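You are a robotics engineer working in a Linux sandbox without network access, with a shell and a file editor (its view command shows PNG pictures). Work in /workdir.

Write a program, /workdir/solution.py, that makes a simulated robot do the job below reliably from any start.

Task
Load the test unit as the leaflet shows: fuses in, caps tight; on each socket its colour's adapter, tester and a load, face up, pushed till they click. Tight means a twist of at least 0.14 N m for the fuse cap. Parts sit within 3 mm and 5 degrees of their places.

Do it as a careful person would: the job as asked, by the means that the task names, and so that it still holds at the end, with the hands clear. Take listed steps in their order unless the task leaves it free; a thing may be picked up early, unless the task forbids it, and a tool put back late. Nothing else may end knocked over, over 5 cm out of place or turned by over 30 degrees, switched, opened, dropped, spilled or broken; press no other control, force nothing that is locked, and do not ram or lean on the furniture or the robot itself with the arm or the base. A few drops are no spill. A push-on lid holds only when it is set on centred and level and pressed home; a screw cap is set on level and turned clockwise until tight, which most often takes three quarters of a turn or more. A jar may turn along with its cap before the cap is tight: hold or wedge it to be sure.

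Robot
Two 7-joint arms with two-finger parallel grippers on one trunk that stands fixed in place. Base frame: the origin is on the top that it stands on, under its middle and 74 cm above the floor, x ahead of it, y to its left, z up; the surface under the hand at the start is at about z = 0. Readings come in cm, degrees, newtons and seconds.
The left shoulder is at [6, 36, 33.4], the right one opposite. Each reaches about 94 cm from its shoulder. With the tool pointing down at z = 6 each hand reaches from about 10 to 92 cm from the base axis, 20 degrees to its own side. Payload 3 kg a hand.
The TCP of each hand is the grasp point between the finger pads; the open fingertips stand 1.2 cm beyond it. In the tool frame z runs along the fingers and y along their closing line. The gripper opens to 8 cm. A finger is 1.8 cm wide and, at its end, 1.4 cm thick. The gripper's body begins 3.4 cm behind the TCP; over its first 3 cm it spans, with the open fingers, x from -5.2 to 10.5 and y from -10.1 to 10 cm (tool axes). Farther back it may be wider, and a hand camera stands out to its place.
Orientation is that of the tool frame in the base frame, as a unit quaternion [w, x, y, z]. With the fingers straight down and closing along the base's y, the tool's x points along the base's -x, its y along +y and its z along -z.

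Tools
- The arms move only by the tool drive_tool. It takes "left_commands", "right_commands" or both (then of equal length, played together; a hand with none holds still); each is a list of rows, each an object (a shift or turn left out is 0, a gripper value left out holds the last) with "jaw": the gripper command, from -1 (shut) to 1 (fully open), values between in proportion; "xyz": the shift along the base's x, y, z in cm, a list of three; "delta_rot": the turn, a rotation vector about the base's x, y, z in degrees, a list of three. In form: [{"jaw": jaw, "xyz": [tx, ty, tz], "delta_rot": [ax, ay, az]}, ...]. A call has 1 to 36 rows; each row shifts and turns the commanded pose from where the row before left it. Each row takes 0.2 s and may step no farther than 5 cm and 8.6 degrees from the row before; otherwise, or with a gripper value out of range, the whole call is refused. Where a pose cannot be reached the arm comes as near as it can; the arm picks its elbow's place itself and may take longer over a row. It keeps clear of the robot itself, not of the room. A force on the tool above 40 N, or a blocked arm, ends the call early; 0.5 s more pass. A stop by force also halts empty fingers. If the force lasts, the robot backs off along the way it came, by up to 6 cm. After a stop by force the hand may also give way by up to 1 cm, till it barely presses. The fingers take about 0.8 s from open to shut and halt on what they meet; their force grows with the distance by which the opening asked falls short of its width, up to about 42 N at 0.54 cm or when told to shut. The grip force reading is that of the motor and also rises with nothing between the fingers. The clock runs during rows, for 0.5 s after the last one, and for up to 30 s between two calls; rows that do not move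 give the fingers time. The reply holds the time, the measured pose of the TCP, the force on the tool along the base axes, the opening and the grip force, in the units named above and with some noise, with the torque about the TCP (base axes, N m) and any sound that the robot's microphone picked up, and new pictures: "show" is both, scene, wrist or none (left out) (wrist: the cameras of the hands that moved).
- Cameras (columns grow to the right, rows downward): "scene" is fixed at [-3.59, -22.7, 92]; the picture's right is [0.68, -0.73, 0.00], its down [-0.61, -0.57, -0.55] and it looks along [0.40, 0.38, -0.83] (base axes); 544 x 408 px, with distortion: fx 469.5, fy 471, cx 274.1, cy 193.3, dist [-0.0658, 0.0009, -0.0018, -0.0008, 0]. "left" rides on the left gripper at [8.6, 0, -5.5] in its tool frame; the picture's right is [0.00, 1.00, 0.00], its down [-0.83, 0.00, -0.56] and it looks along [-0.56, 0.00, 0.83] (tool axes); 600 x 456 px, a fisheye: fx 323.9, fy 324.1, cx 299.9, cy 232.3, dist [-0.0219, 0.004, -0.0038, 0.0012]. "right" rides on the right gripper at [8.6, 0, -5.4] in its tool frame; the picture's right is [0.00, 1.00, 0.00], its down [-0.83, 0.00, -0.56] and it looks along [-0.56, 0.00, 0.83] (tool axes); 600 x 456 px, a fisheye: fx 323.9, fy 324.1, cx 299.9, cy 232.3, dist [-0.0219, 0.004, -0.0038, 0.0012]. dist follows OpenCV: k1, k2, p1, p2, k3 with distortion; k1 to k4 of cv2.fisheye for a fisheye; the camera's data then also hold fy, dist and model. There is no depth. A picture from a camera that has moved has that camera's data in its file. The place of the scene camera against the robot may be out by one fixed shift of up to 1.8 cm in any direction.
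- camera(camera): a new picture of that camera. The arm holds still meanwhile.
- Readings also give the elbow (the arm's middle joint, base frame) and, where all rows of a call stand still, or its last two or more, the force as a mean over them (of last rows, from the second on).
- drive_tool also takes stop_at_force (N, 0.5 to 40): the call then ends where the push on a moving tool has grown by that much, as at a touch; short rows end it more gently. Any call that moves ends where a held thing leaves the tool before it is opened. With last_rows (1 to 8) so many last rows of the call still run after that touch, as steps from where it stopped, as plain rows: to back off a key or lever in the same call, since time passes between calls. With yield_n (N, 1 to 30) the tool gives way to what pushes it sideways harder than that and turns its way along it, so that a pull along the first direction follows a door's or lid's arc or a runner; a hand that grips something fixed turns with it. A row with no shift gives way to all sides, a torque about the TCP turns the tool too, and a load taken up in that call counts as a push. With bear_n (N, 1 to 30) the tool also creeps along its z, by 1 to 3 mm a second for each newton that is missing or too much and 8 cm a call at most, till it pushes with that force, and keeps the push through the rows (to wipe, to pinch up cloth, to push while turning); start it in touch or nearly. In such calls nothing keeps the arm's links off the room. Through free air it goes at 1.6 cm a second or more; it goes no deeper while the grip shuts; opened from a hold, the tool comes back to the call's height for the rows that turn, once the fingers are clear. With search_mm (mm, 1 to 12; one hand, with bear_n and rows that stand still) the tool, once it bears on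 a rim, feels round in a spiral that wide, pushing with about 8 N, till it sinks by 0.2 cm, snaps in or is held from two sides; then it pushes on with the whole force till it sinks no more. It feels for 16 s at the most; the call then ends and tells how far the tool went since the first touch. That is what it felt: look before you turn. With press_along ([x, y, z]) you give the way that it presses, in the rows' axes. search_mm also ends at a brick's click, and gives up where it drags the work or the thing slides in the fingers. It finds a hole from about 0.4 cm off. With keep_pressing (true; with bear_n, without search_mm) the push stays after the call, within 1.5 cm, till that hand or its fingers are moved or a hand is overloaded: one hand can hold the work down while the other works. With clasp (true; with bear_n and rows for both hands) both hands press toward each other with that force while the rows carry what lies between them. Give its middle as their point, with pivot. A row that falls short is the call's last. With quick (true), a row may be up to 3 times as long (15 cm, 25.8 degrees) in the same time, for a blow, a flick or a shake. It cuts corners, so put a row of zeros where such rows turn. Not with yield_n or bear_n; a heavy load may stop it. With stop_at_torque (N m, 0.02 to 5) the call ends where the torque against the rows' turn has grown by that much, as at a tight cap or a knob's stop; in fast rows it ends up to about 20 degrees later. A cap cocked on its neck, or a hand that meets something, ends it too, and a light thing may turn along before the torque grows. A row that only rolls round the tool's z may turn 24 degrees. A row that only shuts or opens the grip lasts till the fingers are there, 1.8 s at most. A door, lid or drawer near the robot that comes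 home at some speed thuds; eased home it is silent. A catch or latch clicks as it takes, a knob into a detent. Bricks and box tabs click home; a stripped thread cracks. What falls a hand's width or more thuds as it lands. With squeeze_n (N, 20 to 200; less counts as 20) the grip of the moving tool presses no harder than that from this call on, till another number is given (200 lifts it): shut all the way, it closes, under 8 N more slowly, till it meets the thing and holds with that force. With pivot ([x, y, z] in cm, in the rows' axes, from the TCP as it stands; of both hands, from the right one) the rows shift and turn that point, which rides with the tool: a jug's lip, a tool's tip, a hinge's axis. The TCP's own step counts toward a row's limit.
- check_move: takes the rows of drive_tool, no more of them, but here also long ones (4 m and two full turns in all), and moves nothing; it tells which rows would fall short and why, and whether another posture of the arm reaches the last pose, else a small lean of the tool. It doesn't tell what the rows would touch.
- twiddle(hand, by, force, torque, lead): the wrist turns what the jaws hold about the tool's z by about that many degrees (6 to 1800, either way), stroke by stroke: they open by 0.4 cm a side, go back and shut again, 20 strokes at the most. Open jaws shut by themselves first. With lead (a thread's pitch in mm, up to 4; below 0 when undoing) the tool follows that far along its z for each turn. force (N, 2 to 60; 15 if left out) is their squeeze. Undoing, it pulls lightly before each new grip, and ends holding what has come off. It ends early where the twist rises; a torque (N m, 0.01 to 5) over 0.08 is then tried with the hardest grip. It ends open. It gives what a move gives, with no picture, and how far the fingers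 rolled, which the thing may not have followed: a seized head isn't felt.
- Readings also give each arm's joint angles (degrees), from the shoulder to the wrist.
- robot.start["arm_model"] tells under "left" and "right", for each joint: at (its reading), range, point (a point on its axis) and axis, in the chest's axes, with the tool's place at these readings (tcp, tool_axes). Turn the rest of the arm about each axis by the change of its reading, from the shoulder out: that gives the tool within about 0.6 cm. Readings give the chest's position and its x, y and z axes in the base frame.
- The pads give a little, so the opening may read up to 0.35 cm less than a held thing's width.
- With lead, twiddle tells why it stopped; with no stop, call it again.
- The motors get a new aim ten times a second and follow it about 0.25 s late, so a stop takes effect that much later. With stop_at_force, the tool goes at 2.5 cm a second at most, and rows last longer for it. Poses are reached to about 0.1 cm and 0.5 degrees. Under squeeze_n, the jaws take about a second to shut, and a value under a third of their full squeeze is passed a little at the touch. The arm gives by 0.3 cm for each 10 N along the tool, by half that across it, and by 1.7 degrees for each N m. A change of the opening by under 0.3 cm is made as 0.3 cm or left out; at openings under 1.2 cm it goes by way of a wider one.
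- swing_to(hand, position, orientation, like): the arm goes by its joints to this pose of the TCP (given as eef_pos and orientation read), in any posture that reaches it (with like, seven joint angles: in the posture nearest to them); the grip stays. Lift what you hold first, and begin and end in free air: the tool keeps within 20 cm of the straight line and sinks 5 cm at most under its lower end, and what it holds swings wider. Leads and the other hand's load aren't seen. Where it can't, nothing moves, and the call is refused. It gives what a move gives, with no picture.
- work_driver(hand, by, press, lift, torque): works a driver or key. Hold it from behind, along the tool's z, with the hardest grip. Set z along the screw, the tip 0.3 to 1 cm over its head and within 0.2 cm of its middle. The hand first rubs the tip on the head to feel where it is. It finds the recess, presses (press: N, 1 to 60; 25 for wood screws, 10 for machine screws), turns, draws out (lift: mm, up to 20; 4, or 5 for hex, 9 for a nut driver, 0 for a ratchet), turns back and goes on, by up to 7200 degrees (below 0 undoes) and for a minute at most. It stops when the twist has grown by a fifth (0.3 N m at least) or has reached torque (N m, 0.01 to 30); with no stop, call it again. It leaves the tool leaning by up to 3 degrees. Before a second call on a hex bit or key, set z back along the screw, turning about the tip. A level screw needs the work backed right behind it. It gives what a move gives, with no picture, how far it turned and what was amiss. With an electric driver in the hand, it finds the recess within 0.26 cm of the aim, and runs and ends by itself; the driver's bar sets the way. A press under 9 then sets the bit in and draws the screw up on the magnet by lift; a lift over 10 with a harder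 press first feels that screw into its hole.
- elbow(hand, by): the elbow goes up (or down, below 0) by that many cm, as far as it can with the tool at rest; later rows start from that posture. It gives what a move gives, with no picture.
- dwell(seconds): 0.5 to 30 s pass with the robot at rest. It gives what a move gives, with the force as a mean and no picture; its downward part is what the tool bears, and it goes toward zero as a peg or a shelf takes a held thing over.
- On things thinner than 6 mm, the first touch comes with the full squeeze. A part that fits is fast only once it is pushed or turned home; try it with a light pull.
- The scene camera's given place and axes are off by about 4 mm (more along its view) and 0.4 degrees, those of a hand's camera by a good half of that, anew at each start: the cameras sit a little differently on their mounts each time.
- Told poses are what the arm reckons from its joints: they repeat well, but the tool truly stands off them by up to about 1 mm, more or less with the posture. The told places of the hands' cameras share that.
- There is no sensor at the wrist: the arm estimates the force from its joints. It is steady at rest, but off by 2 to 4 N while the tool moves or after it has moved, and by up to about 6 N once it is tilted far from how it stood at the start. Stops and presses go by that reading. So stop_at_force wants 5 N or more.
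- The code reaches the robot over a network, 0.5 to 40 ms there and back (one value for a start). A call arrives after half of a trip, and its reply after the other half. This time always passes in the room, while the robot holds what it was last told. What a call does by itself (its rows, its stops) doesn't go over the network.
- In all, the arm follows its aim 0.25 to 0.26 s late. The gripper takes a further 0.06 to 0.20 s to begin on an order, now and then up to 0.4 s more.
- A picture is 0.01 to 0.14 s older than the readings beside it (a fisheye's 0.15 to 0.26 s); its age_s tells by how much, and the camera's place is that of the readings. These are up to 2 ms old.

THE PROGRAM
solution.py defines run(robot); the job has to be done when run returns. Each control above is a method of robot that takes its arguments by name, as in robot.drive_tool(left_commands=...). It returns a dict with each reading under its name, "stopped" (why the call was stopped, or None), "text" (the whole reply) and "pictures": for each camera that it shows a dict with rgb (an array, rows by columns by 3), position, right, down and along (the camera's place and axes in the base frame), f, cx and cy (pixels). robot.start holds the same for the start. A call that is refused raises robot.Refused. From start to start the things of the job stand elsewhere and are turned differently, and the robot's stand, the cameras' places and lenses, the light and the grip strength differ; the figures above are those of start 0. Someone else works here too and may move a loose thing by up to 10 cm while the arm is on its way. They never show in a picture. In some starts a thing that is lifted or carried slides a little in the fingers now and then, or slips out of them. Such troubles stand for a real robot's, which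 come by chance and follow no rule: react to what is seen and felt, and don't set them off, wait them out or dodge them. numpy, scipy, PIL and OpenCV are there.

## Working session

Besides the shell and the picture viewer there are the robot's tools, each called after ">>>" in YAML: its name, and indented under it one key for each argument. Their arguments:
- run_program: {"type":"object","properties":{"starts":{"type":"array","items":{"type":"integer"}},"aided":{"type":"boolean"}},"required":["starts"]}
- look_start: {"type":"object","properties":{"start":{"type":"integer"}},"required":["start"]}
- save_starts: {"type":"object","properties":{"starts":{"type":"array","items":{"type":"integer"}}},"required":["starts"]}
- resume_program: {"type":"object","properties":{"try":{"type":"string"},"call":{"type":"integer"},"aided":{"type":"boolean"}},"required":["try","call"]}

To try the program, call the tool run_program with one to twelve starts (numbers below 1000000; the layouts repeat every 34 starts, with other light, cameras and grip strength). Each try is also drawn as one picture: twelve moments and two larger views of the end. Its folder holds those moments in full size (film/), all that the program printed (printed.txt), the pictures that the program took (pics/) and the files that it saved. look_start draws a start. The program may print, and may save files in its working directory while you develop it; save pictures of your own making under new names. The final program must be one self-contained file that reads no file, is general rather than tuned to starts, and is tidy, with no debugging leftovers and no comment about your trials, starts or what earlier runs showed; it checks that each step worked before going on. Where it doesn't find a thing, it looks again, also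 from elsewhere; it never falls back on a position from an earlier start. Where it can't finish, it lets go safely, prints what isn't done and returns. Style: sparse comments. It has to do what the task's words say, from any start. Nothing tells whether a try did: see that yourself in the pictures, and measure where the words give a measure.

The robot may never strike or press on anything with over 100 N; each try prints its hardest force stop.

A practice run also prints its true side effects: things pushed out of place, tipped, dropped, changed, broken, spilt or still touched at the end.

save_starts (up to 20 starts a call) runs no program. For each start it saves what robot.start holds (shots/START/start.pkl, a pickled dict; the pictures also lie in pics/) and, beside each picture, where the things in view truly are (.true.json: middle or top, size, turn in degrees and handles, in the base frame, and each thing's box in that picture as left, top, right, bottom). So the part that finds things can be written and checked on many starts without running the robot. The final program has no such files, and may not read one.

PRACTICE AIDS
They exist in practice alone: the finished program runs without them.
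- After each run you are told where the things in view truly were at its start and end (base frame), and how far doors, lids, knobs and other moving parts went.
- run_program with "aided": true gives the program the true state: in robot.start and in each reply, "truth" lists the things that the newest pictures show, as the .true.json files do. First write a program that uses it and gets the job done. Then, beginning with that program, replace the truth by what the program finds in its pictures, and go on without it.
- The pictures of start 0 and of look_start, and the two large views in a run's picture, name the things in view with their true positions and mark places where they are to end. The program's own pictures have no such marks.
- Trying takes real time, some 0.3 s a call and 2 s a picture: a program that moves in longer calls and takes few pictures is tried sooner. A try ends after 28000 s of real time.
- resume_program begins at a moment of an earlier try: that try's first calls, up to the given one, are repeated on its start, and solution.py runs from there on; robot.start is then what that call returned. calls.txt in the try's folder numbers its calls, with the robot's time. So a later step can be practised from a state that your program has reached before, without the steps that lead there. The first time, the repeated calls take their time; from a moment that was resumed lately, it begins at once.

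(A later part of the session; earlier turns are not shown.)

```bash
cd /workdir; cat src/m_arm.py src/n_plan.py
```

```text
class Arm:
    """One arm. Rows are steps from the commanded pose, so that pose is kept here as `aim`."""

    def __init__(self, robot, side):
        self.robot, self.side, self.reply = robot, side, robot.start
        model = robot.start["arm_model"][side]
        self.shoulder = np.add(model["point"][0], robot.start["chest position"])
        low, high = model["range"][6]
        self.sense = np.sign(model["axis"][0][2])
        self.mid_roll, self.half_roll = -self.sense * (low + high) / 2, (high - low) / 2
        self.aim, self.mount, self.clicks = self.frame, Frame(), 0

    def read(self, name):
        return self.reply[f"{self.side}_{name}"]

    @property
    def frame(self):
        w, x, y, z = self.read("orientation")
        return Frame(self.read("eef_pos"), Rotation.from_quat([x, y, z, w]).as_matrix())

    @property
    def pose(self):
        return np.r_[self.aim.origin, Rotation.from_matrix(self.aim.axes @ DOWN).as_euler("ZYX", degrees=True)]

    def look(self):
        picture = self.robot.camera(camera=self.side)["pictures"][self.side]
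        view = View(picture, self.read("grip_width"), self.mount)
        view.tool = self.frame
        return view

    def polar(self, pose):
        """The pose with the wrist's radius and bearing from the shoulder for x and y, and the wrist's roll for yaw."""
        x, y, _ = Frame.tool(pose)((0, 0, -WRIST)) - self.shoulder
        bearing = math.degrees(math.atan2(y, x))
        return math.hypot(x, y), bearing, pose[2], wrap(pose[3] - bearing - self.mid_roll) + self.mid_roll, *pose[4:]

    def reaches(self, pose):
        """A quick estimate, from how far the forearm's end is from the shoulder."""
        tool = Frame.tool(pose)
        span = tool((0, 0, -WRIST)) - self.shoulder
        along, roll = span @ tool.axes[:, 2], pose[3] - math.degrees(math.atan2(span[1], span[0]))
        distance = math.hypot(along, math.sqrt(max(0, span @ span - along ** 2)) - 8.8)
        return 21.3 < distance < 70 and abs(wrap(roll - self.mid_roll)) < self.half_roll - 10

    def foot_gap(self, pose):
        """How much farther the camera and the fingers are from the arm's own foot than they have to be."""
        points = Frame.tool(pose)([CAMERA_IN_TOOL, (0, 4.3, 0), (0, -4.3, 0)])
        least = np.r_[11.3, 11.9 - 1.6 * (3.2 - points[1:, 2]).clip(0)]
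        foot = self.shoulder[:2] + (0.4, -0.7 * np.sign(self.shoulder[1]))
        return (np.linalg.norm(points[:, :2] - foot, axis=1) - least).min()

    def arc(self, start, goal):
        """Poses that take the wrist round the shoulder, which keeps it out of the arm's dead zone."""
        poses = []
        for radius, bearing, z, roll, *lean in np.linspace(self.polar(start), self.polar(goal), 25)[1:]:
            wrist = Frame.tool((*self.shoulder + radius * turn("z", bearing)[:, 0], bearing + roll, *lean))
            poses.append(np.array([*wrist((0, 0, WRIST))[:2], z, bearing + roll, *lean]))
        return poses

    def rows(self, poses, step=4.8, spin=8.4):
        """Evenly filled rows along the polyline through the poses."""
        frames = [self.aim] + [Frame.tool(pose) for pose in poses]
        places = np.array([f.origin for f in frames])
        turns = Rotation.from_matrix([f.axes for f in frames])
        cost = np.maximum(np.linalg.norm(np.diff(places, axis=0), axis=1) / step,
                          np.degrees((turns[1:] * turns[:-1].inv()).magnitude()) / spin)
        clock = np.r_[0, np.cumsum(np.where(cost > 1.2, np.ceil(cost), cost + 1e-6))]
        ticks = np.linspace(0, clock[-1], int(np.ceil(clock[-1] - 1e-3)) + 1 + (clock[-1] <= 1e-3))
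        places = np.transpose([np.interp(ticks, clock, c) for c in places.T])
        turns = Slerp(clock, turns)(ticks)
        steps = zip(np.diff(places, axis=0), (turns[1:] * turns[:-1].inv()).as_rotvec(degrees=True))
        return [{"xyz": shift.tolist(), "delta_rot": angles.tolist()} for shift, angles in steps]

    def can_follow(self, poses):
        rows = self.rows(poses, 15, 25)
        reply = self.robot.check_move(**{f"{self.side}_commands": rows[:36]})
        return "every row is in reach" in reply["text"]

    def send(self, rows, **options):
        """Plays the rows and returns why they ended early, or None."""
        for first in range(0, len(rows), 36):
            start, chunk = self.aim, rows[first:first + 36]
            self.reply = self.robot.drive_tool(**{f"{self.side}_commands": chunk}, **options)
            self.clicks += "snap" in str(self.reply.get("heard"))
            for row in chunk:
                spin = Rotation.from_rotvec(row.get("delta_rot", (0, 0, 0)), degrees=True).as_matrix()
                self.aim = Frame(self.aim.origin + row.get("xyz", 0), spin @ self.aim.axes)
            stopped = self.reply["stopped"] or ("out of reach" if "out of reach" in self.reply["text"] else None)
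            if stopped and "stop_at_force" in options and "now the measured" not in stopped:
                way = unit_vector(self.aim.origin - start.origin)
                self.aim = Frame(start.origin + way * ((self.frame.origin - start.origin) @ way), start.axes)
            elif stopped or "bear_n" in options:
                self.aim = self.frame
            if stopped:
                return stopped
        return None

    def move(self, *poses, step=4.8, spin=8.4, opening=None, rest=0, **options):
        if spin > 8.4 and np.linalg.norm(self.aim.axes[:, 2] - Frame.tool(poses[-1]).axes[:, 2]) > 1e-4:
            spin = 8.4  # only a pure roll may be faster
        rows = self.rows(poses, step, spin) + [{}] * rest
        if opening is not None:
            rows[0]["jaw"] = opening / 4 - 1
        stopped = self.send(rows, **options)
        if rest and not stopped:  # at rest in free air, the reading shows how far the aim has drifted
            drift = self.aim.inverse() @ self.frame
            self.aim = self.aim.nudged(0.7 * np.r_[drift.origin, Rotation.from_matrix(drift.axes).as_rotvec(True)])
        return stopped

    def unwind(self):
        """Rows let the joints twist against each other; this brings them back to the plain posture."""
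        joints = self.read("joint angles")
        if abs(joints[2]) < 28:
            return None
        _, bearing, _, roll, pitch, _ = self.polar(self.pose)
        x, y, z, w = Rotation.from_matrix(self.aim.axes).as_quat().tolist()
        wrist = (0, joints[5], -self.sense * roll) if abs(pitch) < 30 else joints[4:]
        like = np.array([self.sense * bearing, joints[1], 0, joints[3], *wrist])
        try:
            self.reply = self.robot.swing_to(hand=self.side, position=self.aim.origin.tolist(),
                                             orientation=[w, x, y, z], like=like.tolist())
        except self.robot.Refused:
            return None
        if self.reply["stopped"]:
            self.aim = self.frame
        return self.reply["stopped"]

    def stand_by(self, bearing=None, pitch=0):
        """Draws the hand up and in; with a bearing, it then swings that far out to its own side."""
        radius, now, *_ = self.polar(self.pose)
        way = [np.r_[self.shoulder[:2] + min(radius, 42) * turn("z", now)[:2, 0], 35, 0, 0, 0]]
        if bearing is not None:
            place = self.shoulder[:2] + 36 * turn("z", bearing * np.sign(self.shoulder[1]))[:2, 0]
            way += self.arc(way[0], np.r_[place, 38, 0, pitch, 0])
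        self.move(*way, rest=1)


# hold: the tool's pose in the part's axes. direct: whether the part can be fitted, or rolled toward face up, so.
Grip = collections.namedtuple("Grip", "cost hold opening direct")
CARRY = 13.0
LOOK_HEIGHT = 3.6
RELAY_COST = 5.0


def tool_at(frame, hold):
    return np.r_[frame(hold[:3]), frame.yaw + hold[3], hold[4:]]


def raised(pose, by):
    return pose + (0, 0, by, 0, 0, 0)


def above(pose, by):
    """A pose on the way down to this one. A hand that leans far comes in along its fingers."""
    axis = Frame.tool(pose).axes[:, 2] if pose[4] > 40 else np.array([0, 0, -1])
    return pose + np.r_[axis * by / axis[2], 0, 0, 0]


def hover(pose):
    """The pose at carrying height from which the hand comes down; it leans back with the tool."""
    low, axis = above(pose, LOOK_HEIGHT), Frame.tool(pose).axes[:, 2]
    return low + np.r_[axis * max(0, CARRY - low[2]) / axis[2], 0, 0, 0]


def descent(pose):
    return [hover(pose), above(pose, LOOK_HEIGHT), pose]


def swing(yaw, pitch):
    """How far a part that is held so is rolled when the hand leans over to its other side."""
    return yaw * np.sign(pitch) if abs(yaw) == 90 and pitch in (-25, 55) else 0


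@functools.cache
def hand_depth(opening, pitch, bank):
    return -Frame.tool((0, 0, 0, 0, pitch, bank))(hand_points(opening))[:, 2].min()


@functools.cache
def grip_options(kind, roll):
    """The ways to take a part from the table, simplest first. Plugs may be taken askew or end to end."""
    (low, high), (_, nose, (x, _, z)) = lying_size(kind, roll), KINDS[kind]
    middle, length, floor = (low[0] + nose) / 2, nose - low[0], low[2] + 0.2
    stances = [(lift, 0, gap, 0) for lift in (0, 0.5, 1.0) for gap in (0.75, 0.4)]
    stances += [(-1.2, 0, 0.6, 0)] if kind == "fuse" else [(0, bank, 0.7, 0) for bank in (-15, 15)]
    if nose:
        turns = [(x + shift, 0, yaw, high[1] + abs(wrap(yaw, 180)) / 45, 0.7 * abs(shift) + abs(wrap(yaw, 180)) / 20)
                 for yaw in (0, -20, 20, 160, 180, 200) for shift in (0, -0.8, 0.7, 1.4)]
        turns += [(middle, 0, yaw + skew, length / 2 + abs(skew) / 50, 1.5 + abs(skew) / 15)
                  for yaw in (-90, 90) for skew in (0, -15, 15)]
        stances += [(lift, 0, *fingers) for lift in (0, 0.5) for fingers in ((0.5, 0.3), (0.5, -0.3), (0.2, 0))]
    elif roll:
        turns = [(0, y, yaw, high[0], abs(y - 3.4) / 2) for yaw in (-90, 90) for y in (0, 0.6, 1.9, 3.4, 4.0)]
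        z, floor = 0, low[2] + 0.08
    else:
        turns = [(*shift * turn("z", yaw)[:2, 0], yaw, high[1], abs(yaw) / 300 + 2 * abs(shift))
                 for yaw in range(-180, 180, 15) for shift in (0, -0.5, 0.5)]
    options = []
    for (x, y, yaw, half, cost), pitch, (lift, bank, gap, side) in itertools.product(
            turns, (0, 8, 15, 25, 35, 45, 55, 60, 65, -25 if roll else -15), stances):
        opening = min(8, round(2 * (half + gap), 1))
        height = max(z + lift, floor + hand_depth(opening, pitch, bank))
        if height < high[2] + 0.65:
            cost += abs(pitch) / (40 if pitch > 0 else 15) + abs(bank) / 10 + 1.5 * abs(lift) + abs(side)
            direct = not bank and lift >= 0 and not (nose and yaw)
            if roll:
                direct = abs(wrap(roll + swing(yaw, pitch))) < abs(roll) and not (bank or side) and (nose or y > 3)
                cost *= 0.5 if direct else 1
            options.append(Grip(cost, np.array([x, y + side, height, yaw, pitch, bank], float), opening, bool(direct)))
    return sorted(options, key=lambda grip: grip.cost)


class Planner:
    """Chooses grips, places to put things down and ways for one arm."""

    def __init__(self, arm, room):
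        self.arm, self.room, self.avoid = arm, room, []

    def reaches(self, pose):
        way = descent(pose) + [raised(hover(pose), 7)]
        return all(self.arm.reaches(one) and self.arm.foot_gap(one) > -0.3 for one in way)

    def home(self, kind, channel):
        """The frame of a part that is fitted; a cap's before it is screwed down."""
        x, z = {"fuse": (HOLDER_X, 4.2), "cap": (HOLDER_X, 6.3), "adapter": (0, PORT_Z), "tester": (-5.0, PORT_Z),
                "load": (-10.55, PORT_Z)}[kind]
        return self.room.unit @ Frame((x, CHANNEL_Y[channel], z))

    def fits(self, part, grip, home):
        """Whether the part can be brought home in this grip."""
        x, _, z, _, pitch, _ = grip.hold * (bool(part.nose), 1, 1, 1, 1, 1)
        if abs(pitch) > 35 or z > part.grip[2] + 0.55:
            return False
        pose, back = (tool_at(home @ Frame((-by, 0, 0)), (x, 0, z, 0, pitch, 0)) for by in (0, part.nose + 0.7))
        if not all(self.arm.reaches(one) for one in (pose, back, raised(back, 9))):
            return False
        points = Frame.tool(pose)(hand_points(grip.opening))
        others = [other for other in self.room.fitted.values() if part.nose or other.kind == "cap"]
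        return self.room.gaps(points[points[:, 2] > pose[2] + 0.5], others).min() > 0.4

    def grip(self, part, home, limit=np.inf):
        """The cheapest grip, or None. It costs more if the part has to be put down and taken anew."""
        best, fits = None, {}
        near = [other for other in self.room.parts if np.linalg.norm(other.middle - part.middle) < 18]
        for grip in grip_options(part.kind, part.roll):
            if grip.cost >= limit:
                break
            key = grip.hold[0] * part.nose, grip.hold[2], grip.hold[4]
            if grip.direct and key not in fits:
                fits[key] = home is None or part.roll != 0 or self.fits(part, grip, home)
            pose, direct = tool_at(part.frame, grip.hold), grip.direct and fits[key]
            cost = grip.cost + RELAY_COST * (home is not None and not direct)
            if cost >= limit or not self.arm.reaches(pose):
                continue
            cost += self.risk(pose, grip.opening, near, limit - cost)
            if cost < limit and self.reaches(pose):
                best, limit = grip._replace(cost=cost, direct=direct), cost
        return best

    def risk(self, pose, opening, parts, limit=np.inf):
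        points = hand_points(opening)
        cost = sum(8 for bad in self.avoid if (abs(wrap(pose - bad)) < (0.8, 0.8, 0.3, 12, 4, 7)).all())
        cost += 3 * max(0, 1 - self.arm.foot_gap(pose)) ** 2
        rough = cost + risk(self.room.gaps(Frame.tool(pose)(points[::7]), [])) if cost < limit else cost
        if rough >= limit:
            return rough
        gaps = self.room.gaps(Frame.tool(pose)(points), parts)
        gaps[0] = min(gaps[0], self.room.clearance(Frame.tool(hover(pose))(points[::3])).min() - 0.1)
        return cost + risk(gaps)

    def blockers(self, part, home):
        """The loose parts that would be in the way, or shut in, once this one is fitted."""
        if not part.nose:
            return []
        half = part.size[1][1] + 3.2
        lane = home(grid(np.linspace(part.size[0][0] - 4, 0, 12), np.linspace(-half, half, 12), [1 - PORT_Z]))
        return [other for other in self.room.loose
                if other is not part and other.distance(lane.reshape(-1, 3)).min() < 0]

    def spot(self, part, hold, opening, home):
        """A bare place to put the held part, from where it can be taken well; with no home, one off the lanes."""
        room = self.room
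        local = grid(np.arange(-32, 3, 1.5), np.arange(-33, 34, 1.5), [1.2]).reshape(-1, 3)
        places = room.unit(local)
        space = np.min([room.clearance(places)] + [other.distance(places) for other in room.parts], 0)
        space = np.minimum(space, 2 * ndimage.map_coordinates(room.bare, room.cells(places)[:2], order=1) - 2)
        costs = 20 * np.exp(-space / 2.5) + np.linalg.norm(local[:, :2] - (-12, 0), axis=1) / 8
        costs += 0.2 * (32 - np.linalg.norm(places[:, :2] - self.arm.shoulder[:2], axis=1)).clip(0)
        in_lanes = (local[:, 0] > -22.5) & (abs(local[:, 1]) < 19.5)
        allowed = (space > (2.5 if part.upright else 4)) & ~(in_lanes & (home is None))
        best, limit = None, 25
        for rank, index in enumerate(sorted(np.flatnonzero(allowed), key=lambda index: costs[index])):
            if limit < costs[index] + 2 + rank / 4:
                break
            for yaw in (0, -30, 30, -60, 60, -90, 90):
                frame = Frame.flat(*places[index, :2], -part.size[0][2], room.unit.yaw + yaw)
                frame = frame @ Frame(part.centre * (-1, -1, 0))
                pose, cost = tool_at(frame, hold), costs[index] + abs(yaw) / 30
                if cost + 1 < limit and self.reaches(pose):
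                    cost += self.risk(pose, opening, room.parts, limit - cost)
                    again = self.grip(Part(part.kind, part.colour, frame, part.roll), home,
                                      min(limit - cost, RELAY_COST))
                    if again:
                        best, limit = frame, cost + again.cost
        return best

    def route(self, goal, points):
        """The lowest way to a pose over the table on which these points of the hand keep clear."""
        ways = []
        for height in (CARRY, 20, 28, 37):
            ends = [raised(pose, max(0, height - pose[2])) for pose in (self.arm.pose, goal)]
            way = [ends[0], *self.arm.arc(*ends)]
            gaps = [self.room.clearance(Frame.tool(pose)(points)).min() for pose in way]
            ways.append((min(gaps), way + [goal]))
            if min(gaps) > min(2.0, gaps[0] - 0.2, gaps[-1] - 0.2):
                return way + [goal]
        return max(ways, key=lambda way: way[0])[1]
```

```bash
cd /workdir; cat -n src/p_job.py | sed -n 1,290p
```

```text
     1	# Camera places in the unit's frame, with the hand's yaw and pitch.
     2	SURVEY = [(-5, -30, 32, 30, 20), (-22, -28, 32, 15, 24), (-22, -9, 32, 0, 24), (-5, -14, 27, 65, 12),
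     3	          (-5, -6, 32, 0, 20), (-5, 14, 27, -65, 12), (-22, 9, 32, 0, 24), (-22, 28, 32, -15, 24),
     4	          (-5, 30, 32, -30, 20)]
     5	NEAR_SURVEY = [(-26, y, 27, -y, 48) for y in (28, 14, 0, -14, -28)]
     6	LOW_SURVEY = [(x, y, 24, 0, 15) for x in (-18, -3) for y in (-34, -17, 0, 17, 34)]
     7	SURVEY_SHIFTS = ((0, 0, 0), (2, 5, 1), (-3, -5, 1))
     8	RESTS_ON = {"cap": "fuse", "tester": "adapter", "load": "tester"}
     9	SAG = {"adapter": 0.07, "tester": 0.14, "load": 0.2}
    10	CAP_TRAVEL = 0.47
    11	TRIES = 5
    12	# Where a plug feels for its port, sideways and up from where the port was seen.
    13	PROBES = [(0, 0)] + [(radius * math.sin(math.radians(angle)), radius * math.cos(math.radians(angle)))
    14	                     for radius, first in ((0.14, 0), (0.25, 30), (0.29, 0)) for angle in range(first, 360, 60)]
    15	
    16	
    17	class Job:
    18	    def __init__(self, robot):
    19	        self.robot, self.arms = robot, [Arm(robot, side) for side in ("left", "right")]
    20	        self.arm = self.room = self.plan = self.held = self.hold = self.as_taken = None
    21	        self.surveys, self.stale, self.gripping, self.doubted, self.done = 0, False, False, [], set()
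    22	        self.fallen = set()
    23	
    24	    def check_grip(self):
    25	        if self.held and ("left the tool" in (self.arm.reply["stopped"] or "") or self.arm.read("grip_width") < 0.5):
    26	            lost, self.held, self.stale = self.held, None, True
    27	            self.fallen.add(lost.kind)
    28	            note("LOST", lost, self.room.unit.local(self.arm.frame.origin))  #DBG
    29	            raise Failed(f"the {lost} slipped out")
    30	
    31	    def check(self, stopped):
    32	        """Whether a touch that was asked for ended the move. Any other stop is a failure."""
    33	        self.check_grip()
    34	        if stopped and "asked" not in stopped:
    35	            raise Failed(f"the arm stopped: {stopped[:60]}")
    36	        return bool(stopped)
    37	
    38	    def go(self, *poses, **options):
    39	        return self.check(self.arm.move(*poses, **options))
    40	
    41	    def travel(self, goal, **options):
    42	        """Goes over all that stands on the table to a pose, and tells whether the arm got there."""
    43	        points = hand_points(8.0 if options.get("opening") == 8 else 5.0)[::2]
    44	        if self.held:
    45	            points = np.vstack([points, Frame.tool(self.hold).local(self.held.points)])
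    46	        self.check(self.arm.unwind())
    47	        for _ in range(3):
    48	            way = self.plan.route(goal, points) if self.plan else self.arm.arc(self.arm.pose, goal)
    49	            stopped = self.arm.move(*way, **options)
    50	            self.check(None if stopped == "out of reach" else stopped)
    51	            self.check(self.arm.unwind())
    52	            if not stopped:
    53	                return True
    54	        return False
    55	
    56	    def get_above(self, pose, **options):
    57	        """Goes to where the hand comes down from, and tells whether it can go on to the pose."""
    58	        if self.travel(hover(pose), **options) and self.arm.can_follow(descent(pose)[1:]):
    59	            return True
    60	        note("unreachable", pose)  #DBG
    61	        self.plan.avoid.append(pose)
    62	        return False
    63	
    64	    def come_down(self, pose, grasp, force):
    65	        stopped = self.arm.move(pose, stop_at_force=force, rest=1)
    66	        self.check_grip()
    67	        if stopped and np.linalg.norm(self.arm.frame.origin - pose[:3]) > 0.3:
    68	            self.plan.avoid.append(grasp)
    69	            self.stale |= stopped != "out of reach"
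    70	            raise Failed("something is in the hand's way")
    71	
    72	    def rise(self):
    73	        if self.arm.pose[2] < CARRY - 1:
    74	            self.go(*descent(self.arm.pose)[1::-1])
    75	
    76	    def shut(self, squeeze):
    77	        self.gripping = True
    78	        self.check(self.arm.send([{"jaw": -1}], squeeze_n=squeeze))
    79	        return self.arm.read("grip_width")
    80	
    81	    def let_go(self, by=1.0):
    82	        self.held, self.gripping = None, False
    83	        self.check(self.arm.send([{"jaw": min(8, self.arm.read("grip_width") + by) / 4 - 1}]))
    84	
    85	    def glimpse_unit(self):
    86	        views = [View(picture) for picture in self.robot.start["pictures"].values()]
    87	        for bearing in (40, 15, -10, 60):
    88	            score, unit = max((find_unit([view]) for view in views), key=lambda found: found[0])
    89	            note("unit", score, unit and unit.origin)  #DBG
    90	            if score > 0.35:
    91	                return unit
    92	            for arm in self.arms:
    93	                arm.stand_by(bearing, 20)
    94	            views = [View(self.robot.camera(camera="scene")["pictures"]["scene"])] + [arm.look() for arm in self.arms]
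    95	        raise Failed("the test unit was not found")
    96	
    97	    def locate(self):
    98	        """Takes the arm that is nearest to the unit, parks the other and measures the unit and the camera."""
    99	        unit, support = self.glimpse_unit(), 0
   100	        self.arm, idle = sorted(self.arms, key=lambda arm: np.linalg.norm(arm.shoulder - unit.origin))
   101	        idle.stand_by(35)
   102	        self.arm.stand_by()
   103	        while support < 0.5 - 0.03 * self.surveys:
   104	            if self.surveys > len(SURVEY_SHIFTS):
   105	                raise Failed("the test unit could not be measured")
   106	            views = self.look_round(unit, SURVEY)
   107	            unit = find_unit(views)[1] or unit
   108	            found, mount, support = calibrate(views, unit)
   109	            note("cal", found.origin, found.yaw, support)  #DBG
   110	        for view in views:
   111	            view.camera = view.told @ mount
   112	        self.arm.mount, self.room = mount, Room(found, self.arms)
   113	        self.plan = Planner(self.arm, self.room)
   114	        self.take_stock(views)
   115	
   116	    def look_from(self, poses):
   117	        return [self.arm.look() for pose in poses
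   118	                if self.arm.reaches(pose) and (not self.room or self.room.is_clear(pose))
   119	                and self.travel(pose, opening=8, rest=1)]
   120	
   121	    def look_round(self, unit, places):
   122	        poses, shift = [], SURVEY_SHIFTS[self.surveys % len(SURVEY_SHIFTS)]
   123	        self.surveys += 1
   124	        for *place, yaw, pitch in places:
   125	            angles = unit.yaw + yaw, pitch, 0
   126	            poses.append(np.r_[unit(np.add(place, shift)) - Frame.tool((0, 0, 0, *angles))(CAMERA_IN_TOOL), angles])
   127	        views = self.look_from(poses)
   128	        if len(views) < 3 and places is SURVEY:
   129	            raise Failed("the table could not be looked over")
   130	        return views
   131	
   132	    def take_stock(self, views=()):
   133	        """Finds the parts that are not fitted yet; where some are missing, it looks from more places."""
   134	        room = self.room
   135	        for places in ([] if views else SURVEY, NEAR_SURVEY, LOW_SURVEY):
   136	            views = [*views, *self.look_round(room.unit, places)]
   137	            wanted = collections.Counter(
   138	                (kind, COLOURS[channel] if kind in ("adapter", "tester") else None)
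   139	                for kind in KINDS for channel in range(4) if (kind, channel) not in room.fitted)
   140	            corners = room.unit.origin[:2] + ((-46, -48), (22, 48))
   141	            found = [part for kind, colour in wanted for roll in (ROLLS[kind] if kind in self.fallen else (0,))
   142	                     for part in find_parts(views, kind, colour, roll, *corners)]
   143	            for part in found:  # far off, many a strip looks like a lying fuse
   144	                part.score -= 0.003 * np.linalg.norm(part.middle - room.unit.origin) * (part.roll and not part.nose)
   145	            room.loose = []
   146	            for part in sorted(found, key=lambda part: -part.score):
   147	                if part.score > 0.52 and wanted[part.kind, part.colour] and room.has_place_for(part):
   148	                    wanted[part.kind, part.colour] -= 1
   149	                    room.loose.append(part.settled(room.unit.yaw))
   150	                    if part.nose and part.kind in self.fallen:
   151	                        part.roll = likelier_roll(views, part)
   152	            room.map_clutter(views)
   153	            self.stale = False
   154	            note("stock", len(room.loose), dict(+wanted), [f"{p} {p.roll} {p.score:.2f}" for p in room.loose if p.roll] or "", min(part.score for part in room.loose or [Part("cap", None, None)]))  #DBG
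   155	            if not wanted.total():
   156	                return
   157	        self.fallen |= {kind for kind, _ in +wanted}
   158	
   159	    def look_closer(self, part):
   160	        x, y, _ = part.middle - self.arm.shoulder
   161	        poses = [np.r_[part.middle, math.degrees(math.atan2(y, x)) + yaw, pitch, 0]
   162	                 for pitch, yaw in ((45, -30), (45, 30), (10, 30), (10, -30))]
   163	        views = self.look_from([raised(hover(pose), 1) for pose in poses])
   164	        if views:
   165	            self.measure(part, views, (0.5, 0.5, 0.1, 4))
   166	
   167	    def measure(self, part, views, spread):
   168	        """Corrects the place of a loose part, and tells whether it was seen there."""
   169	        frame, support = fit_flat(part.shape, views, part.frame, spread, (12, 7, 4, 3, 2))
   170	        note("low", len(views), support, part.frame.local(frame.origin), frame.yaw - part.frame.yaw)  #DBG
   171	        if support > 0.42:
   172	            part.frame = Frame(frame.origin, part.frame.axes) if part.upright else frame
   173	        return support > 0.42
   174	
   175	    def reach_for(self, part, home):
   176	        """Brings the open fingers just over a loose part and looks at it. Returns the grip, if the part lies as thought."""
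   177	        grip = self.plan.grip(part, home, 45)
   178	        if not grip:
   179	            raise Failed(f"no room to take the {part}")
   180	        pose, roll = tool_at(part.frame, grip.hold), part.roll
   181	        note("pick", part, self.room.unit.local(part.middle)[:2], grip.cost, grip.hold, grip.opening, grip.direct, roll)  #DBG
   182	        if not self.get_above(pose, opening=grip.opening):
   183	            return None
   184	        self.come_down(above(pose, LOOK_HEIGHT), pose, 12)
   185	        views = [self.arm.look()]
   186	        seen = self.measure(part, views, (0.3, 0.3, 0.07, 3))
   187	        if not seen and all(np.linalg.norm(part.middle - place) > 0.7 for place in self.doubted):
   188	            self.doubted.append(part.middle)
   189	            self.stale = True
   190	            raise Failed(f"the {part} is not where it was")
   191	        if part.nose: note("face", shows_face(views, part, 0))  #DBG
   192	        if part.nose and part.kind in self.fallen and not roll % 180:
   193	            part.roll = likelier_roll(views, part)
   194	        return grip if part.roll == roll else self.rise()
   195	
   196	    def pick(self, part, home):
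   197	        """Takes a loose part, and tells whether it can be fitted as it is held."""
   198	        if not self.plan.grip(part, home, 10):
   199	            self.look_closer(part)
   200	            x, y, _ = self.room.unit.local(part.middle)
   201	            if part.kind == "fuse" and part.upright and x > -0.5 and abs(y) < 11 and not self.plan.grip(part, home, 18):
   202	                self.rake(x, y)
   203	        for _ in range(10):
   204	            grip = self.reach_for(part, home)
   205	            if grip:
   206	                break
   207	        else:
   208	            raise Failed(f"the {part} is out of reach")
   209	        pose = tool_at(part.frame, grip.hold)
   210	        self.go(above(pose, LOOK_HEIGHT - 0.3))
   211	        self.come_down(pose, pose, 9)
   212	        ready = self.take(part, grip.hold, grip.opening) and grip.direct and not part.roll
   213	        self.room.loose.remove(part)
   214	        self.as_taken = self.arm.look() if part.nose and ready and home else None
   215	        self.rise()
   216	        if part.roll and grip.direct:
   217	            self.roll_over()
   218	        return ready
   219	
   220	    def roll_over(self):
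   221	        """Reckons the held part as rolled; the hand leans over for that on its way to put it down."""
   222	        part, (*place, yaw, pitch, _) = self.held, self.hold
   223	        by, lean = swing(yaw, pitch), 80 if part.nose else 90  # a plug drops the rest of the way
   224	        part.roll, pitch = wrap(part.roll + by), pitch - lean * np.sign(pitch)
   225	        x, y, z = turn("x", lean * np.sign(by)) @ place
   226	        self.hold = np.array([x, y, max(z, part.size[0][2] + 0.15 + hand_depth(8.0, pitch, 0)), yaw, pitch, 0])
   227	
   228	    def rake(self, x, y):
   229	        """Draws a fuse out from between two sockets by its top, with a finger in the gap on each side of one."""
   230	        middle = min(CHANNEL_Y, key=lambda middle: abs(middle - y))
   231	        top, out = (tool_at(self.room.unit, (min(x, 0.7) - by, middle, 5.0, 0, 0, 0)) for by in (0, 3))
   232	        if self.get_above(top, opening=6.1):
   233	            self.come_down(raised(top, 2), top, 9)
   234	            self.come_down(raised(top, 0.3), top, 7)
   235	            self.feel(raised(top, -0.2), 5)
   236	            self.go(raised(out, self.arm.pose[2] - top[2]), step=0.4)
   237	        self.stale = True
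   238	        self.fallen.add("fuse")
   239	        raise Failed("the fuse had to be drawn out from between the sockets")
   240	
   241	    def take(self, part, hold, opening):
   242	        """Shuts the fingers on a part, and tells whether they hold it square across."""
   243	        frame = Frame.flat(*part.frame.origin, self.arm.pose[3]) if part.upright else part.frame
   244	        x, y, z = frame.local(self.arm.frame.origin)
   245	        x -= 0.09 * (part.kind == "fuse" and part.upright)  # it looks nearer than it is
   246	        yaw = 0 if part.upright else 90 * round(hold[3] / 90)
   247	        width, least = self.shut(200 if part.nose else 30), 2 * part.size[1][1 if part.nose else 0]
   248	        note("shut", width, x, z)  #DBG
   249	        if not least - 0.35 < width < opening - 0.2:
   250	            self.stale = True
   251	            self.fallen.add(part.kind)
   252	            self.let_go(opening - width)
   253	            raise Failed(f"the {part} was missed")
   254	        self.held, self.hold = part, np.array([x, y * (abs(yaw) == 90), z, yaw, hold[4], 0])
   255	        return width < least + 0.25
   256	
   257	    def put_down(self, home):
   258	        """Stands the held part on a free place, from where it can be taken for its home."""
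   259	        part, opening = self.held, round(min(8, self.arm.read("grip_width") + 1.2), 1)
   260	        for _ in range(6):
   261	            spot = self.plan.spot(part, self.hold, opening, home)
   262	            if spot and self.get_above(tool_at(spot, self.hold), rest=1):
   263	                break
   264	        else:
   265	            raise Failed(f"no free place for the {part}")
   266	        pose = tool_at(spot, self.hold)
   267	        note("put", part, self.room.unit.local(spot.origin)[:2], spot.yaw)  #DBG
   268	        self.go(above(pose, LOOK_HEIGHT), raised(pose, 1.2))
   269	        self.go(raised(pose, -0.1), step=0.2, stop_at_force=6)
   270	        self.let_go(1.2)
   271	        part.frame = spot
   272	        self.room.loose.append(part)
   273	        self.rise()
   274	
   275	    def has_slid(self, view):
   276	        """Whether the held plug lies elsewhere in the hand's picture than when it was taken."""
   277	        if not self.as_taken:
   278	            return False
   279	        body = view.tool(Frame.tool(self.hold).local(skin(*self.held.size, 0.8)))
   280	        mask = cv2.fillConvexPoly(np.zeros_like(view.free), cv2.convexHull(np.int32(view.pixel(body))), 1)
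   281	        mask = cv2.erode(mask & (view.free == 2), np.ones((7, 7)))[30:-30, 30:-30]
   282	        now, before = (np.dstack([cv2.Sobel(np.log(one.rgb + 25).sum(2), -1, *order) for order in ((1, 0), (0, 1))])
   283	                       for one in (view, self.as_taken))
   284	        now, before = (slope / np.sqrt((slope ** 2).sum(2, keepdims=True) + 1) for slope in (now, before))
   285	        match = cv2.matchTemplate(now, before[30:-30, 30:-30] * mask[..., None], cv2.TM_CCORR)
   286	        shift = np.subtract(np.unravel_index(match.argmax(), match.shape), 30)
   287	        note("hand", shift, match.max() / ((before[30:-30, 30:-30] ** 2).sum(2) * mask).sum())  #DBG
   288	        return np.hypot(*shift) > 3.2
   289	
   290	    def sight(self, kind, channel, mark, pitch):
```

```bash
cd /workdir; cat -n src/p_job.py | sed -n 290,540p; cat mk.py; cat e7.py; cat full.py; cat ed.py; cat lg.py; cat t53.py; cat t52.py
```

```text
   290	    def sight(self, kind, channel, mark, pitch):
   291	        """Looks down at a point of a channel. Returns the view and the part's home as this view shows it."""
   292	        unit, height = self.room.unit, 12.5 if KINDS[kind].nose else 16
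   293	        x, _, z = Frame.tool((0, 0, height, 0, pitch, 0))(CAMERA_IN_TOOL)
   294	        x = min(5.5, mark - x - (z - 5) * math.tan(math.radians(27 - pitch)))
   295	        if not self.travel(tool_at(unit, (x, CHANNEL_Y[channel], height, 0, pitch, 0)), rest=1):
   296	            raise Failed("the channel is out of reach")
   297	        view, near = self.arm.look(), range(max(0, channel - 1), min(4, channel + 2))
   298	        seen, support = fit_flat(unit_shape(near), [view], unit, (0.15, 0.15, 0.1, 0.3), (8, 4, 3, 2))
   299	        shift = unit.inverse() @ self.plan.home(kind, channel)
   300	        note("sight", support, (unit @ shift).local((seen @ shift).origin), seen.yaw - unit.yaw)  #DBG
   301	        return view, (seen if support > 0.4 else unit) @ shift
   302	
   303	    def aim(self, part, channel):
   304	        """Looks at the held part's home from close by. Returns the view and where the part has to go in."""
   305	        below = self.room.fitted.get((RESTS_ON.get(part.kind), channel)) if part.nose else None
   306	        mark = self.room.unit.local(below.middle)[0] if below else 2 if part.nose else 4.2
   307	        view, part.frame = self.sight(part.kind, channel, mark, self.hold[4])
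   308	        if below:
   309	            port = Frame((below.size[0][0], 0, 0))
   310	            seen, support = fit_flat(below.shape, [view], part.frame @ port.inverse(), (0.15, 0.1, 0.04, 1), (8, 4, 3, 2))
   311	            note("below", support, part.frame.local((seen @ port).origin), seen.yaw - part.frame.yaw)  #DBG
   312	            if support > 0.4:
   313	                return view, seen @ port
   314	        return view, part.frame
   315	
   316	    def approach(self, pose):
   317	        self.go(raised(pose, self.arm.pose[2] - pose[2]), raised(pose, 2.5))
   318	        self.come_down(pose, pose, 10)
   319	
   320	    def lower_in(self, part, home):
   321	        """Stands the held fuse in its holder or the cap on it, and tells whether it went in."""
   322	        depth, end, rim = (2.3, 0.55, 1.2) if part.kind == "fuse" else (1.8, -0.15, 0.45)
   323	        goal = tool_at(home, self.hold)
   324	        self.approach(raised(goal, depth + 0.6))
   325	        self.go(raised(goal, depth + 0.3), rest=1)
   326	        self.feel(raised(goal, end), 7)
   327	        note("at", part, home.local(self.arm.frame.origin) - self.hold[:3])  #DBG
   328	        if self.arm.frame.origin[2] > goal[2] + rim:
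   329	            self.bear(6, (0, 0, -1), search_mm=4)
   330	            note("search", home.local(self.arm.frame.origin) - self.hold[:3], self.arm.reply.get("heard"))  #DBG
   331	        return self.arm.frame.origin[2] < goal[2] + rim
   332	
   333	    def plug_in(self, part, home):
   334	        """Feels for the port and pushes the held plug home. Where it doesn't click, it is drawn out again."""
   335	        mouth, clicks = home @ Frame((-part.nose, 0, -0.03 if part.kind == "load" else 0.06)), self.arm.clicks
   336	
   337	        def at(*place):
   338	            return tool_at(mouth @ Frame(place), self.hold)
   339	
   340	        def place():
   341	            return mouth.local(self.arm.frame.origin) - self.hold[:3]
   342	
   343	        self.approach(at(-0.6, 0, 0))
   344	        for probe in PROBES:
   345	            self.go(at(-0.3, *probe), rest=1)
   346	            self.feel(at(0.8, *probe), 9)
   347	            note("probe", part, probe, place(), self.arm.reply.get("heard"))  #DBG
   348	            if place()[0] > 0.28:
   349	                break
   350	        else:
   351	            self.go(at(-0.6, 0, 0))
   352	            return False
   353	        for force in (25, 30):
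   354	            self.bear(force, home.axes[:, 0])
   355	            note("at", part, place() - (part.nose, 0, 0), self.arm.reply.get("heard"))  #DBG
   356	            if self.arm.clicks > clicks:
   357	                self.straighten(part)
   358	                return True
   359	        self.feel(at(-0.6, *place()[1:]), 12)
   360	        note("pull", place())  #DBG
   361	        return place()[0] > 0.28
   362	
   363	    def straighten(self, part):
   364	        """Plugs have play and stay as they are left, so the held one is brought back into line with the socket."""
   365	        x = part.frame.local(self.arm.frame.origin)[0] - self.hold[0]
   366	        self.go(tool_at(part.frame @ Frame((x, 0, SAG[part.kind])), self.hold), rest=1)
   367	
   368	    def feel(self, pose, force):
   369	        """Goes slowly toward a pose until the force is met."""
   370	        self.arm.move(pose, step=0.2, stop_at_force=force)
   371	        self.check_grip()
   372	
   373	    def bear(self, force, way, **options):
   374	        self.arm.send([{}] * (1 if options else 8), bear_n=force, press_along=np.array(way).tolist(), **options)
   375	        self.check_grip()
   376	
   377	    def bring(self, part, channel):
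   378	        """Sets a part in. One that is not held as it has to be is put down and taken anew."""
   379	        home = self.plan.home(part.kind, channel)
   380	        for other in self.plan.blockers(part, home):
   381	            self.pick(other, None)
   382	            self.put_down(None)
   383	        for _ in range(6):
   384	            if self.pick(part, home):
   385	                view, port = self.aim(part, channel)
   386	                if not self.has_slid(view) and (self.plug_in if part.nose else self.lower_in)(part, port):
   387	                    self.room.fitted[part.kind, channel] = part
   388	                    return self.let_go()
   389	                self.rise()
   390	            self.put_down(home)
   391	        raise Failed(f"the {part} does not go in")
   392	
   393	    def screw(self, home):
   394	        """Turns the cap clockwise, stroke by stroke, until it holds against several strokes running."""
   395	        middle, twists = tool_at(home, (0, 0, 2.25, 0, 0, 0)), collections.deque([0] * 4, 4)
   396	        self.go(middle)
   397	        for stroke in range(40):
   398	            self.go(middle + (0, 0, 0, 38, 0, 0), spin=20)
   399	            self.shut(40)
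   400	            end = middle - (0, 0, 0, 34 - 10 * (stroke % 3), 0, 0)  # the twist varies over the knurls
   401	            self.check(self.arm.send(self.arm.rows([end], spin=13) + [{"delta_rot": [0, 0, -by]} for by in (3, 2, 1)]))
   402	            twist = self.arm.read("moment")[2]
   403	            self.let_go()
   404	            twists.append(twist - self.arm.read("moment")[2])
   405	            trace.append("%.2f" % twists[-1])  #DBG
   406	            if np.mean(twists) > 0.17:
   407	                note("screw", " ".join(trace)); trace.clear()  #DBG
   408	                return self.go(middle, spin=20)
   409	        note("screw", " ".join(trace)); trace.clear()  #DBG
   410	        raise Failed("the cap does not get tight")
   411	
   412	    def inspect(self, part, channel):
   413	        """Whether a part that was set in is seen to be all the way home. If it is gone, it counts as loose again."""
   414	        self.rise()
   415	        mark = self.room.unit.local(self.plan.home(part.kind, channel)(part.centre))[0]
   416	        view, home = self.sight(part.kind, channel, mark, np.clip(self.arm.pose[4], 0, 25))
   417	        if part.kind == "fuse":
   418	            end, panel = (view.sample(view.rgb, view.pixel(home(np.insert(circle(radius), 2, z, 1)))).mean()
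   419	                          for radius, z in ((0.25, 3.8), (1.8, 1.65)))
   420	            there = seated = end > 1.3 * panel
   421	            note("seen", end, panel)  #DBG
   422	        else:
   423	            home = home @ Frame((0, 0, 0 if part.nose else -CAP_TRAVEL))
   424	            spread = (0.4, 0.1, 0.05, 1) if part.nose else (0.03, 0.05, 0.4, 1)
   425	            part.frame, support = fit_flat(part.shape, [view], home, spread, (10, 6, 4, 3, 2))
   426	            x, _, z = home.local(part.frame.origin)
   427	            there, seated = support > 0.35, x > -0.48 if part.nose else z < 0.17
   428	            note("seen", support, home.local(part.frame.origin))  #DBG
   429	        if not there:
   430	            del self.room.fitted[part.kind, channel]
   431	            self.stale = True
   432	            raise Failed(f"the {part} is not in its place")
   433	        return seated
   434	
   435	    def take_again(self, part, frame):
   436	        """Brings the open fingers down round a part that is set in."""
   437	        hold, opening = np.array([*part.grip, 0, 0, 0]), 2 * part.size[1][1] + 1.2
   438	        pose = tool_at(frame, hold)
   439	        if not self.get_above(pose, opening=opening):
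   440	            raise Failed(f"the {part} is out of reach")
   441	        self.come_down(above(pose, LOOK_HEIGHT), pose, 12)
   442	        self.come_down(pose, pose, 9)
   443	        return hold, opening
   444	
   445	    def secure(self, part, channel, in_hand):
   446	        """Screws a cap tight, and makes sure that a part is home."""
   447	        home = part.frame if in_hand else self.plan.home(part.kind, channel)
   448	        if part.kind == "cap":
   449	            if not in_hand:
   450	                self.inspect(part, channel)
   451	                self.take_again(part, home)
   452	            self.screw(home)
   453	        if self.inspect(part, channel):
   454	            return
   455	        if part.nose:
   456	            self.take(part, *self.take_again(part, part.frame))
   457	            self.held = None
   458	            self.bear(28, home.axes[:, 0])
   459	            self.let_go()
   460	        if not self.inspect(part, channel):
   461	            raise Failed(f"the {part} is not all the way home")
   462	
   463	    def choose(self, kind, channels):
   464	        """The part and the channel that are easiest to do next."""
   465	        pairs = [(len(self.plan.blockers(part, self.plan.home(kind, channel))), channel, part)
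   466	                 for channel in channels for part in self.room.loose
   467	                 if part.kind == kind and part.colour in (None, COLOURS[channel])]
   468	        if not pairs:
   469	            self.stale = True
   470	            raise Failed(f"no {kind} was found")
   471	        pairs.sort(key=lambda pair: pair[:2])
   472	        best, limit = pairs[0], 5
   473	        for pair in pairs:
   474	            grip = self.plan.grip(pair[2], self.plan.home(kind, pair[1]), limit - 3 * pair[0])
   475	            if grip:
   476	                best, limit = pair, grip.cost + 3 * pair[0] - 0.5
   477	        return best[2], best[1]
   478	
   479	    def fit_all(self, kind):
   480	        fitted = self.room.fitted
   481	        tries = {channel: 0 for channel in range(4) if kind not in RESTS_ON or (RESTS_ON[kind], channel) in self.done}
   482	        while tries:
   483	            channels = [channel for channel in tries if (kind, channel) in fitted]
   484	            channels = channels or [channel for channel in tries if tries[channel] == min(tries.values())]
   485	            channel = channels[0]
   486	            try:
   487	                self.recover()
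   488	                new = (kind, channel) not in fitted
   489	                if new:
   490	                    part, channel = self.choose(kind, channels)
   491	                    self.bring(part, channel)
   492	                self.secure(fitted[kind, channel], channel, new)
   493	                self.done.add((kind, channel))
   494	                del tries[channel]
   495	            except (Failed, self.robot.Refused) as why:
   496	                print(f"{COLOURS[channel]} channel, {kind}: {why}")
   497	                tries[channel] += 1
   498	                if tries[channel] == TRIES:
   499	                    del tries[channel]
   500	
   501	    def recover(self):
   502	        """Gets the hand up and empty, and the list of loose parts up to date."""
   503	        if self.gripping and not self.held:
   504	            self.let_go()
   505	        self.rise()
   506	        if self.held:
   507	            self.put_down(None)
   508	        if self.stale:
   509	            self.take_stock()
   510	
   511	    def finish(self):
   512	        """Leaves the hand empty and clear of the work."""
   513	        for _ in range(3 if self.room else 0):
   514	            try:
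   515	                self.stale = False
   516	                self.recover()
   517	                if self.travel(tool_at(self.room.unit, (-5, 0, 30, 0, 0, 0))):
   518	                    return
   519	            except (Failed, self.robot.Refused) as why:
   520	                print("Clearing the hand:", why)
   521	
   522	
   523	def run(robot):
   524	    job = Job(robot)
   525	    try:
   526	        job.locate()
   527	        for kind in KINDS:
   528	            job.fit_all(kind)
   529	    except (Failed, robot.Refused) as why:
   530	        print("Stopped:", why)
   531	    job.finish()
   532	    left = [f"{kind} of the {COLOURS[channel]} channel" for kind in KINDS for channel in range(4)
   533	            if (kind, channel) not in job.done]
   534	    print("Not done: " + ", ".join(left) if left else "The test unit is loaded.")
import sys,glob
src=''.join(open(f).read() for f in sorted(glob.glob('/workdir/src/*.py')))
if sys.argv[1]=='final': out=''.join(l for l in src.splitlines(True) if '#DBG' not in l).rstrip()+'\n'
else: out=src+open('/workdir/devtail.py').read()+'\n'+open('/workdir/'+sys.argv[1]).read()
open('/workdir/solution.py','w').write(out); compile(out,'solution.py','exec'); print(len(out.split('\n')),'lines')
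def main(robot):
    rng=np.random.default_rng(int(abs(robot.start['left_eef_pos'][0])*100+abs(robot.start['right_eef_pos'][1])*1000)); count=collections.Counter(); aim=Job.aim
    due={('adapter',int(rng.integers(2,5))),('tester',int(rng.integers(2,5))),('load',int(rng.integers(2,5)))}
    if rng.random()<.4: due.add(('fuse',3))
    def dropping(job,part,channel):
        count[part.kind]+=1
        if (part.kind,count[part.kind]) not in due: return aim(job,part,channel)
        spot=job.plan.spot(part,job.hold,6,job.plan.home(part.kind,1)); pose=hover(tool_at(spot,job.hold)); job.travel(pose)
        tilt=pose.copy(); tilt[2]=9.5; tilt[4]=rng.choice([0,20]); tilt[5]=rng.choice([-40,40])
        if part.nose and rng.random()<.6: tilt[2]=12.5; tilt[5]*=1.4
        if not job.room.clearance(Frame.tool(tilt)(hand_points(8.))).min()>1: tilt=pose
        job.arm.move(tilt,rest=1); job.let_go(4); job.arm.move(pose,rest=2)
        job.fallen.add(part.kind); job.stale=True
        raise Failed('TEST DROP '+str(part))
    Job.aim=dropping
    _run(robot)
main=_run
def sub(f,a,b,n=1):
    s=open(f).read(); assert s.count(a)>=1,(f,a); assert n!=1 or s.count(a)==1,(f,a,s.count(a)); open(f,'w').write(s.replace(a,b))
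def cut(f,a,b,new):
    s=open(f).read(); i=s.index(a); j=s.index(b,i); open(f,'w').write(s[:i]+new+s[j:])
H='src/a_head.py'; B='src/b_view.py'; C='src/c_shape.py'; D='src/d_parts.py'; E='src/e_room.py'; A='src/m_arm.py'; P='src/n_plan.py'; J='src/p_job.py'
import sys,re
# lg.py run from to [regex]
r=sys.argv[1]; a,b=int(sys.argv[2]),int(sys.argv[3]); pat=sys.argv[4] if len(sys.argv)>4 else '.'
for l in open('/workdir/runs/%s/log.txt'%r):
    n=int(l.split()[0])
    if a<=n<=b and re.search(pat,l): print(l.rstrip()[:230])
from t52 import *
def restock(run,calls,fitted,fallen=()):
    arms,u,m,W=replay(run,calls); rb=Rb(); rb.start=next(raw(run))[2]
    job=Job(rb); job.arms=arms; job.arm=arms[0]; job.room=Room(u,arms); job.plan=Planner(job.arm,job.room); job.fallen=set(fallen); job.look_round=lambda *a:[]
    for k,c in fitted:
        job.room.fitted[k,c]=Part(k,COLOURS[c] if k in('adapter','tester') else None,job.plan.home(k,c)@Frame((0,0,-.47*(k=='cap'))))
    import built; built.note=lambda *a:print(*a)
    job.take_stock(W); job.W=W
    return job
def picture(job,k=2):
    room=job.room; h=np.zeros(room.field.shape[:2])
    for l,z in enumerate(room.zs): h[room.field[:,:,l]<0]=z+.7
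    im=cv2.applyColorMap(np.uint8(np.clip(h*20,0,255)),cv2.COLORMAP_JET)[::-1,::-1]
    hi=room.low[:2]+np.array(h.shape)*.35-.01; o=ortho(job.W,room.low[:2],hi,1.5,.35)
    im=cv2.resize(cv2.addWeighted(im,.45,o,.55,0),None,fx=k,fy=k)
    for p in room.loose:
        (x0,y0,_),(x1,y1,_)=p.size; Q=p.frame([(x0,y0,0),(x1,y0,0),(x1+p.nose,(y0+y1)/2,0),(x1,y1,0),(x0,y1,0)])[:,:2]
        cv2.polylines(im,[np.int32((hi-Q)[:,::-1]/.35*k)],True,(255,255,255),1)
    return im
if __name__=='__main__':
    ims=[]
    for run,calls,n in(('041_start31',(70,88),2),('041_start26',(88,107),3)):
        job=restock(run,calls,[('fuse',c) for c in range(n)],['fuse'])
        for p in job.room.loose:
            if p.kind=='fuse': print(job.room.unit.local(p.middle),p.roll,p.frame.yaw,job.plan.grip(p,job.plan.home('fuse',3),1e4))
        ims.append(picture(job))
    cv2.imwrite('v/a.png',np.hstack(ims))
from t45 import *
def look(run,calls,target=None,half=7,n=250):
    arms,u,m,_=replay(run,(0,40)); out=[]
    for i,v in views(run,set(calls)).items():
        v.camera=v.told@m
        im=crop(v,u(target),half,n) if target is not None else cv2.resize(cv2.rotate(np.uint8(255*np.clip(v.rgb/230,0,1)**.8)[...,::-1],cv2.ROTATE_180),(n*600//456,n))
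        cv2.putText(im,'%s %d'%(run[9:],i),(2,12),0,.45,(255,0,255)); out.append(im)
    return out
def cams(run,a,b): return [i for i,(n,k,d) in enumerate(raw(run)) if a<=i<=b and n=='camera']
def tr(run,a,b,name,u=None):
    S={}
    for i,(n,k,d) in enumerate(raw(run)):
        if i>b: break
        if i>=a:
            for t in d.get('truth',[]):
                if name in t['name']: S.setdefault((tuple(np.round(t['centre'] if u is None else u.local(t['centre']),1).tolist()),t.get('tilt'),t['yaw']),i)
    return S
if __name__=='__main__':
    for run,a,b in(('041_start26',80,156),('041_start31',69,124)):
        arms,u,m,_=replay(run,(0,40)); print(tr(run,a,b,'cartr',u)); print(tr(run,a,a+30,'fuse cap',u))
    A=look('041_start26',cams('041_start26',76,130)[:2]+cams('041_start26',88,130)[3:6],(-1,-7,1)); B=look('041_start31',cams('041_start31',69,124)[2:5]+cams('041_start31',89,124)[:2],(-2,-5,1))
    cv2.imwrite('v/a.png',np.vstack([np.hstack(A),np.hstack(B)]))
```

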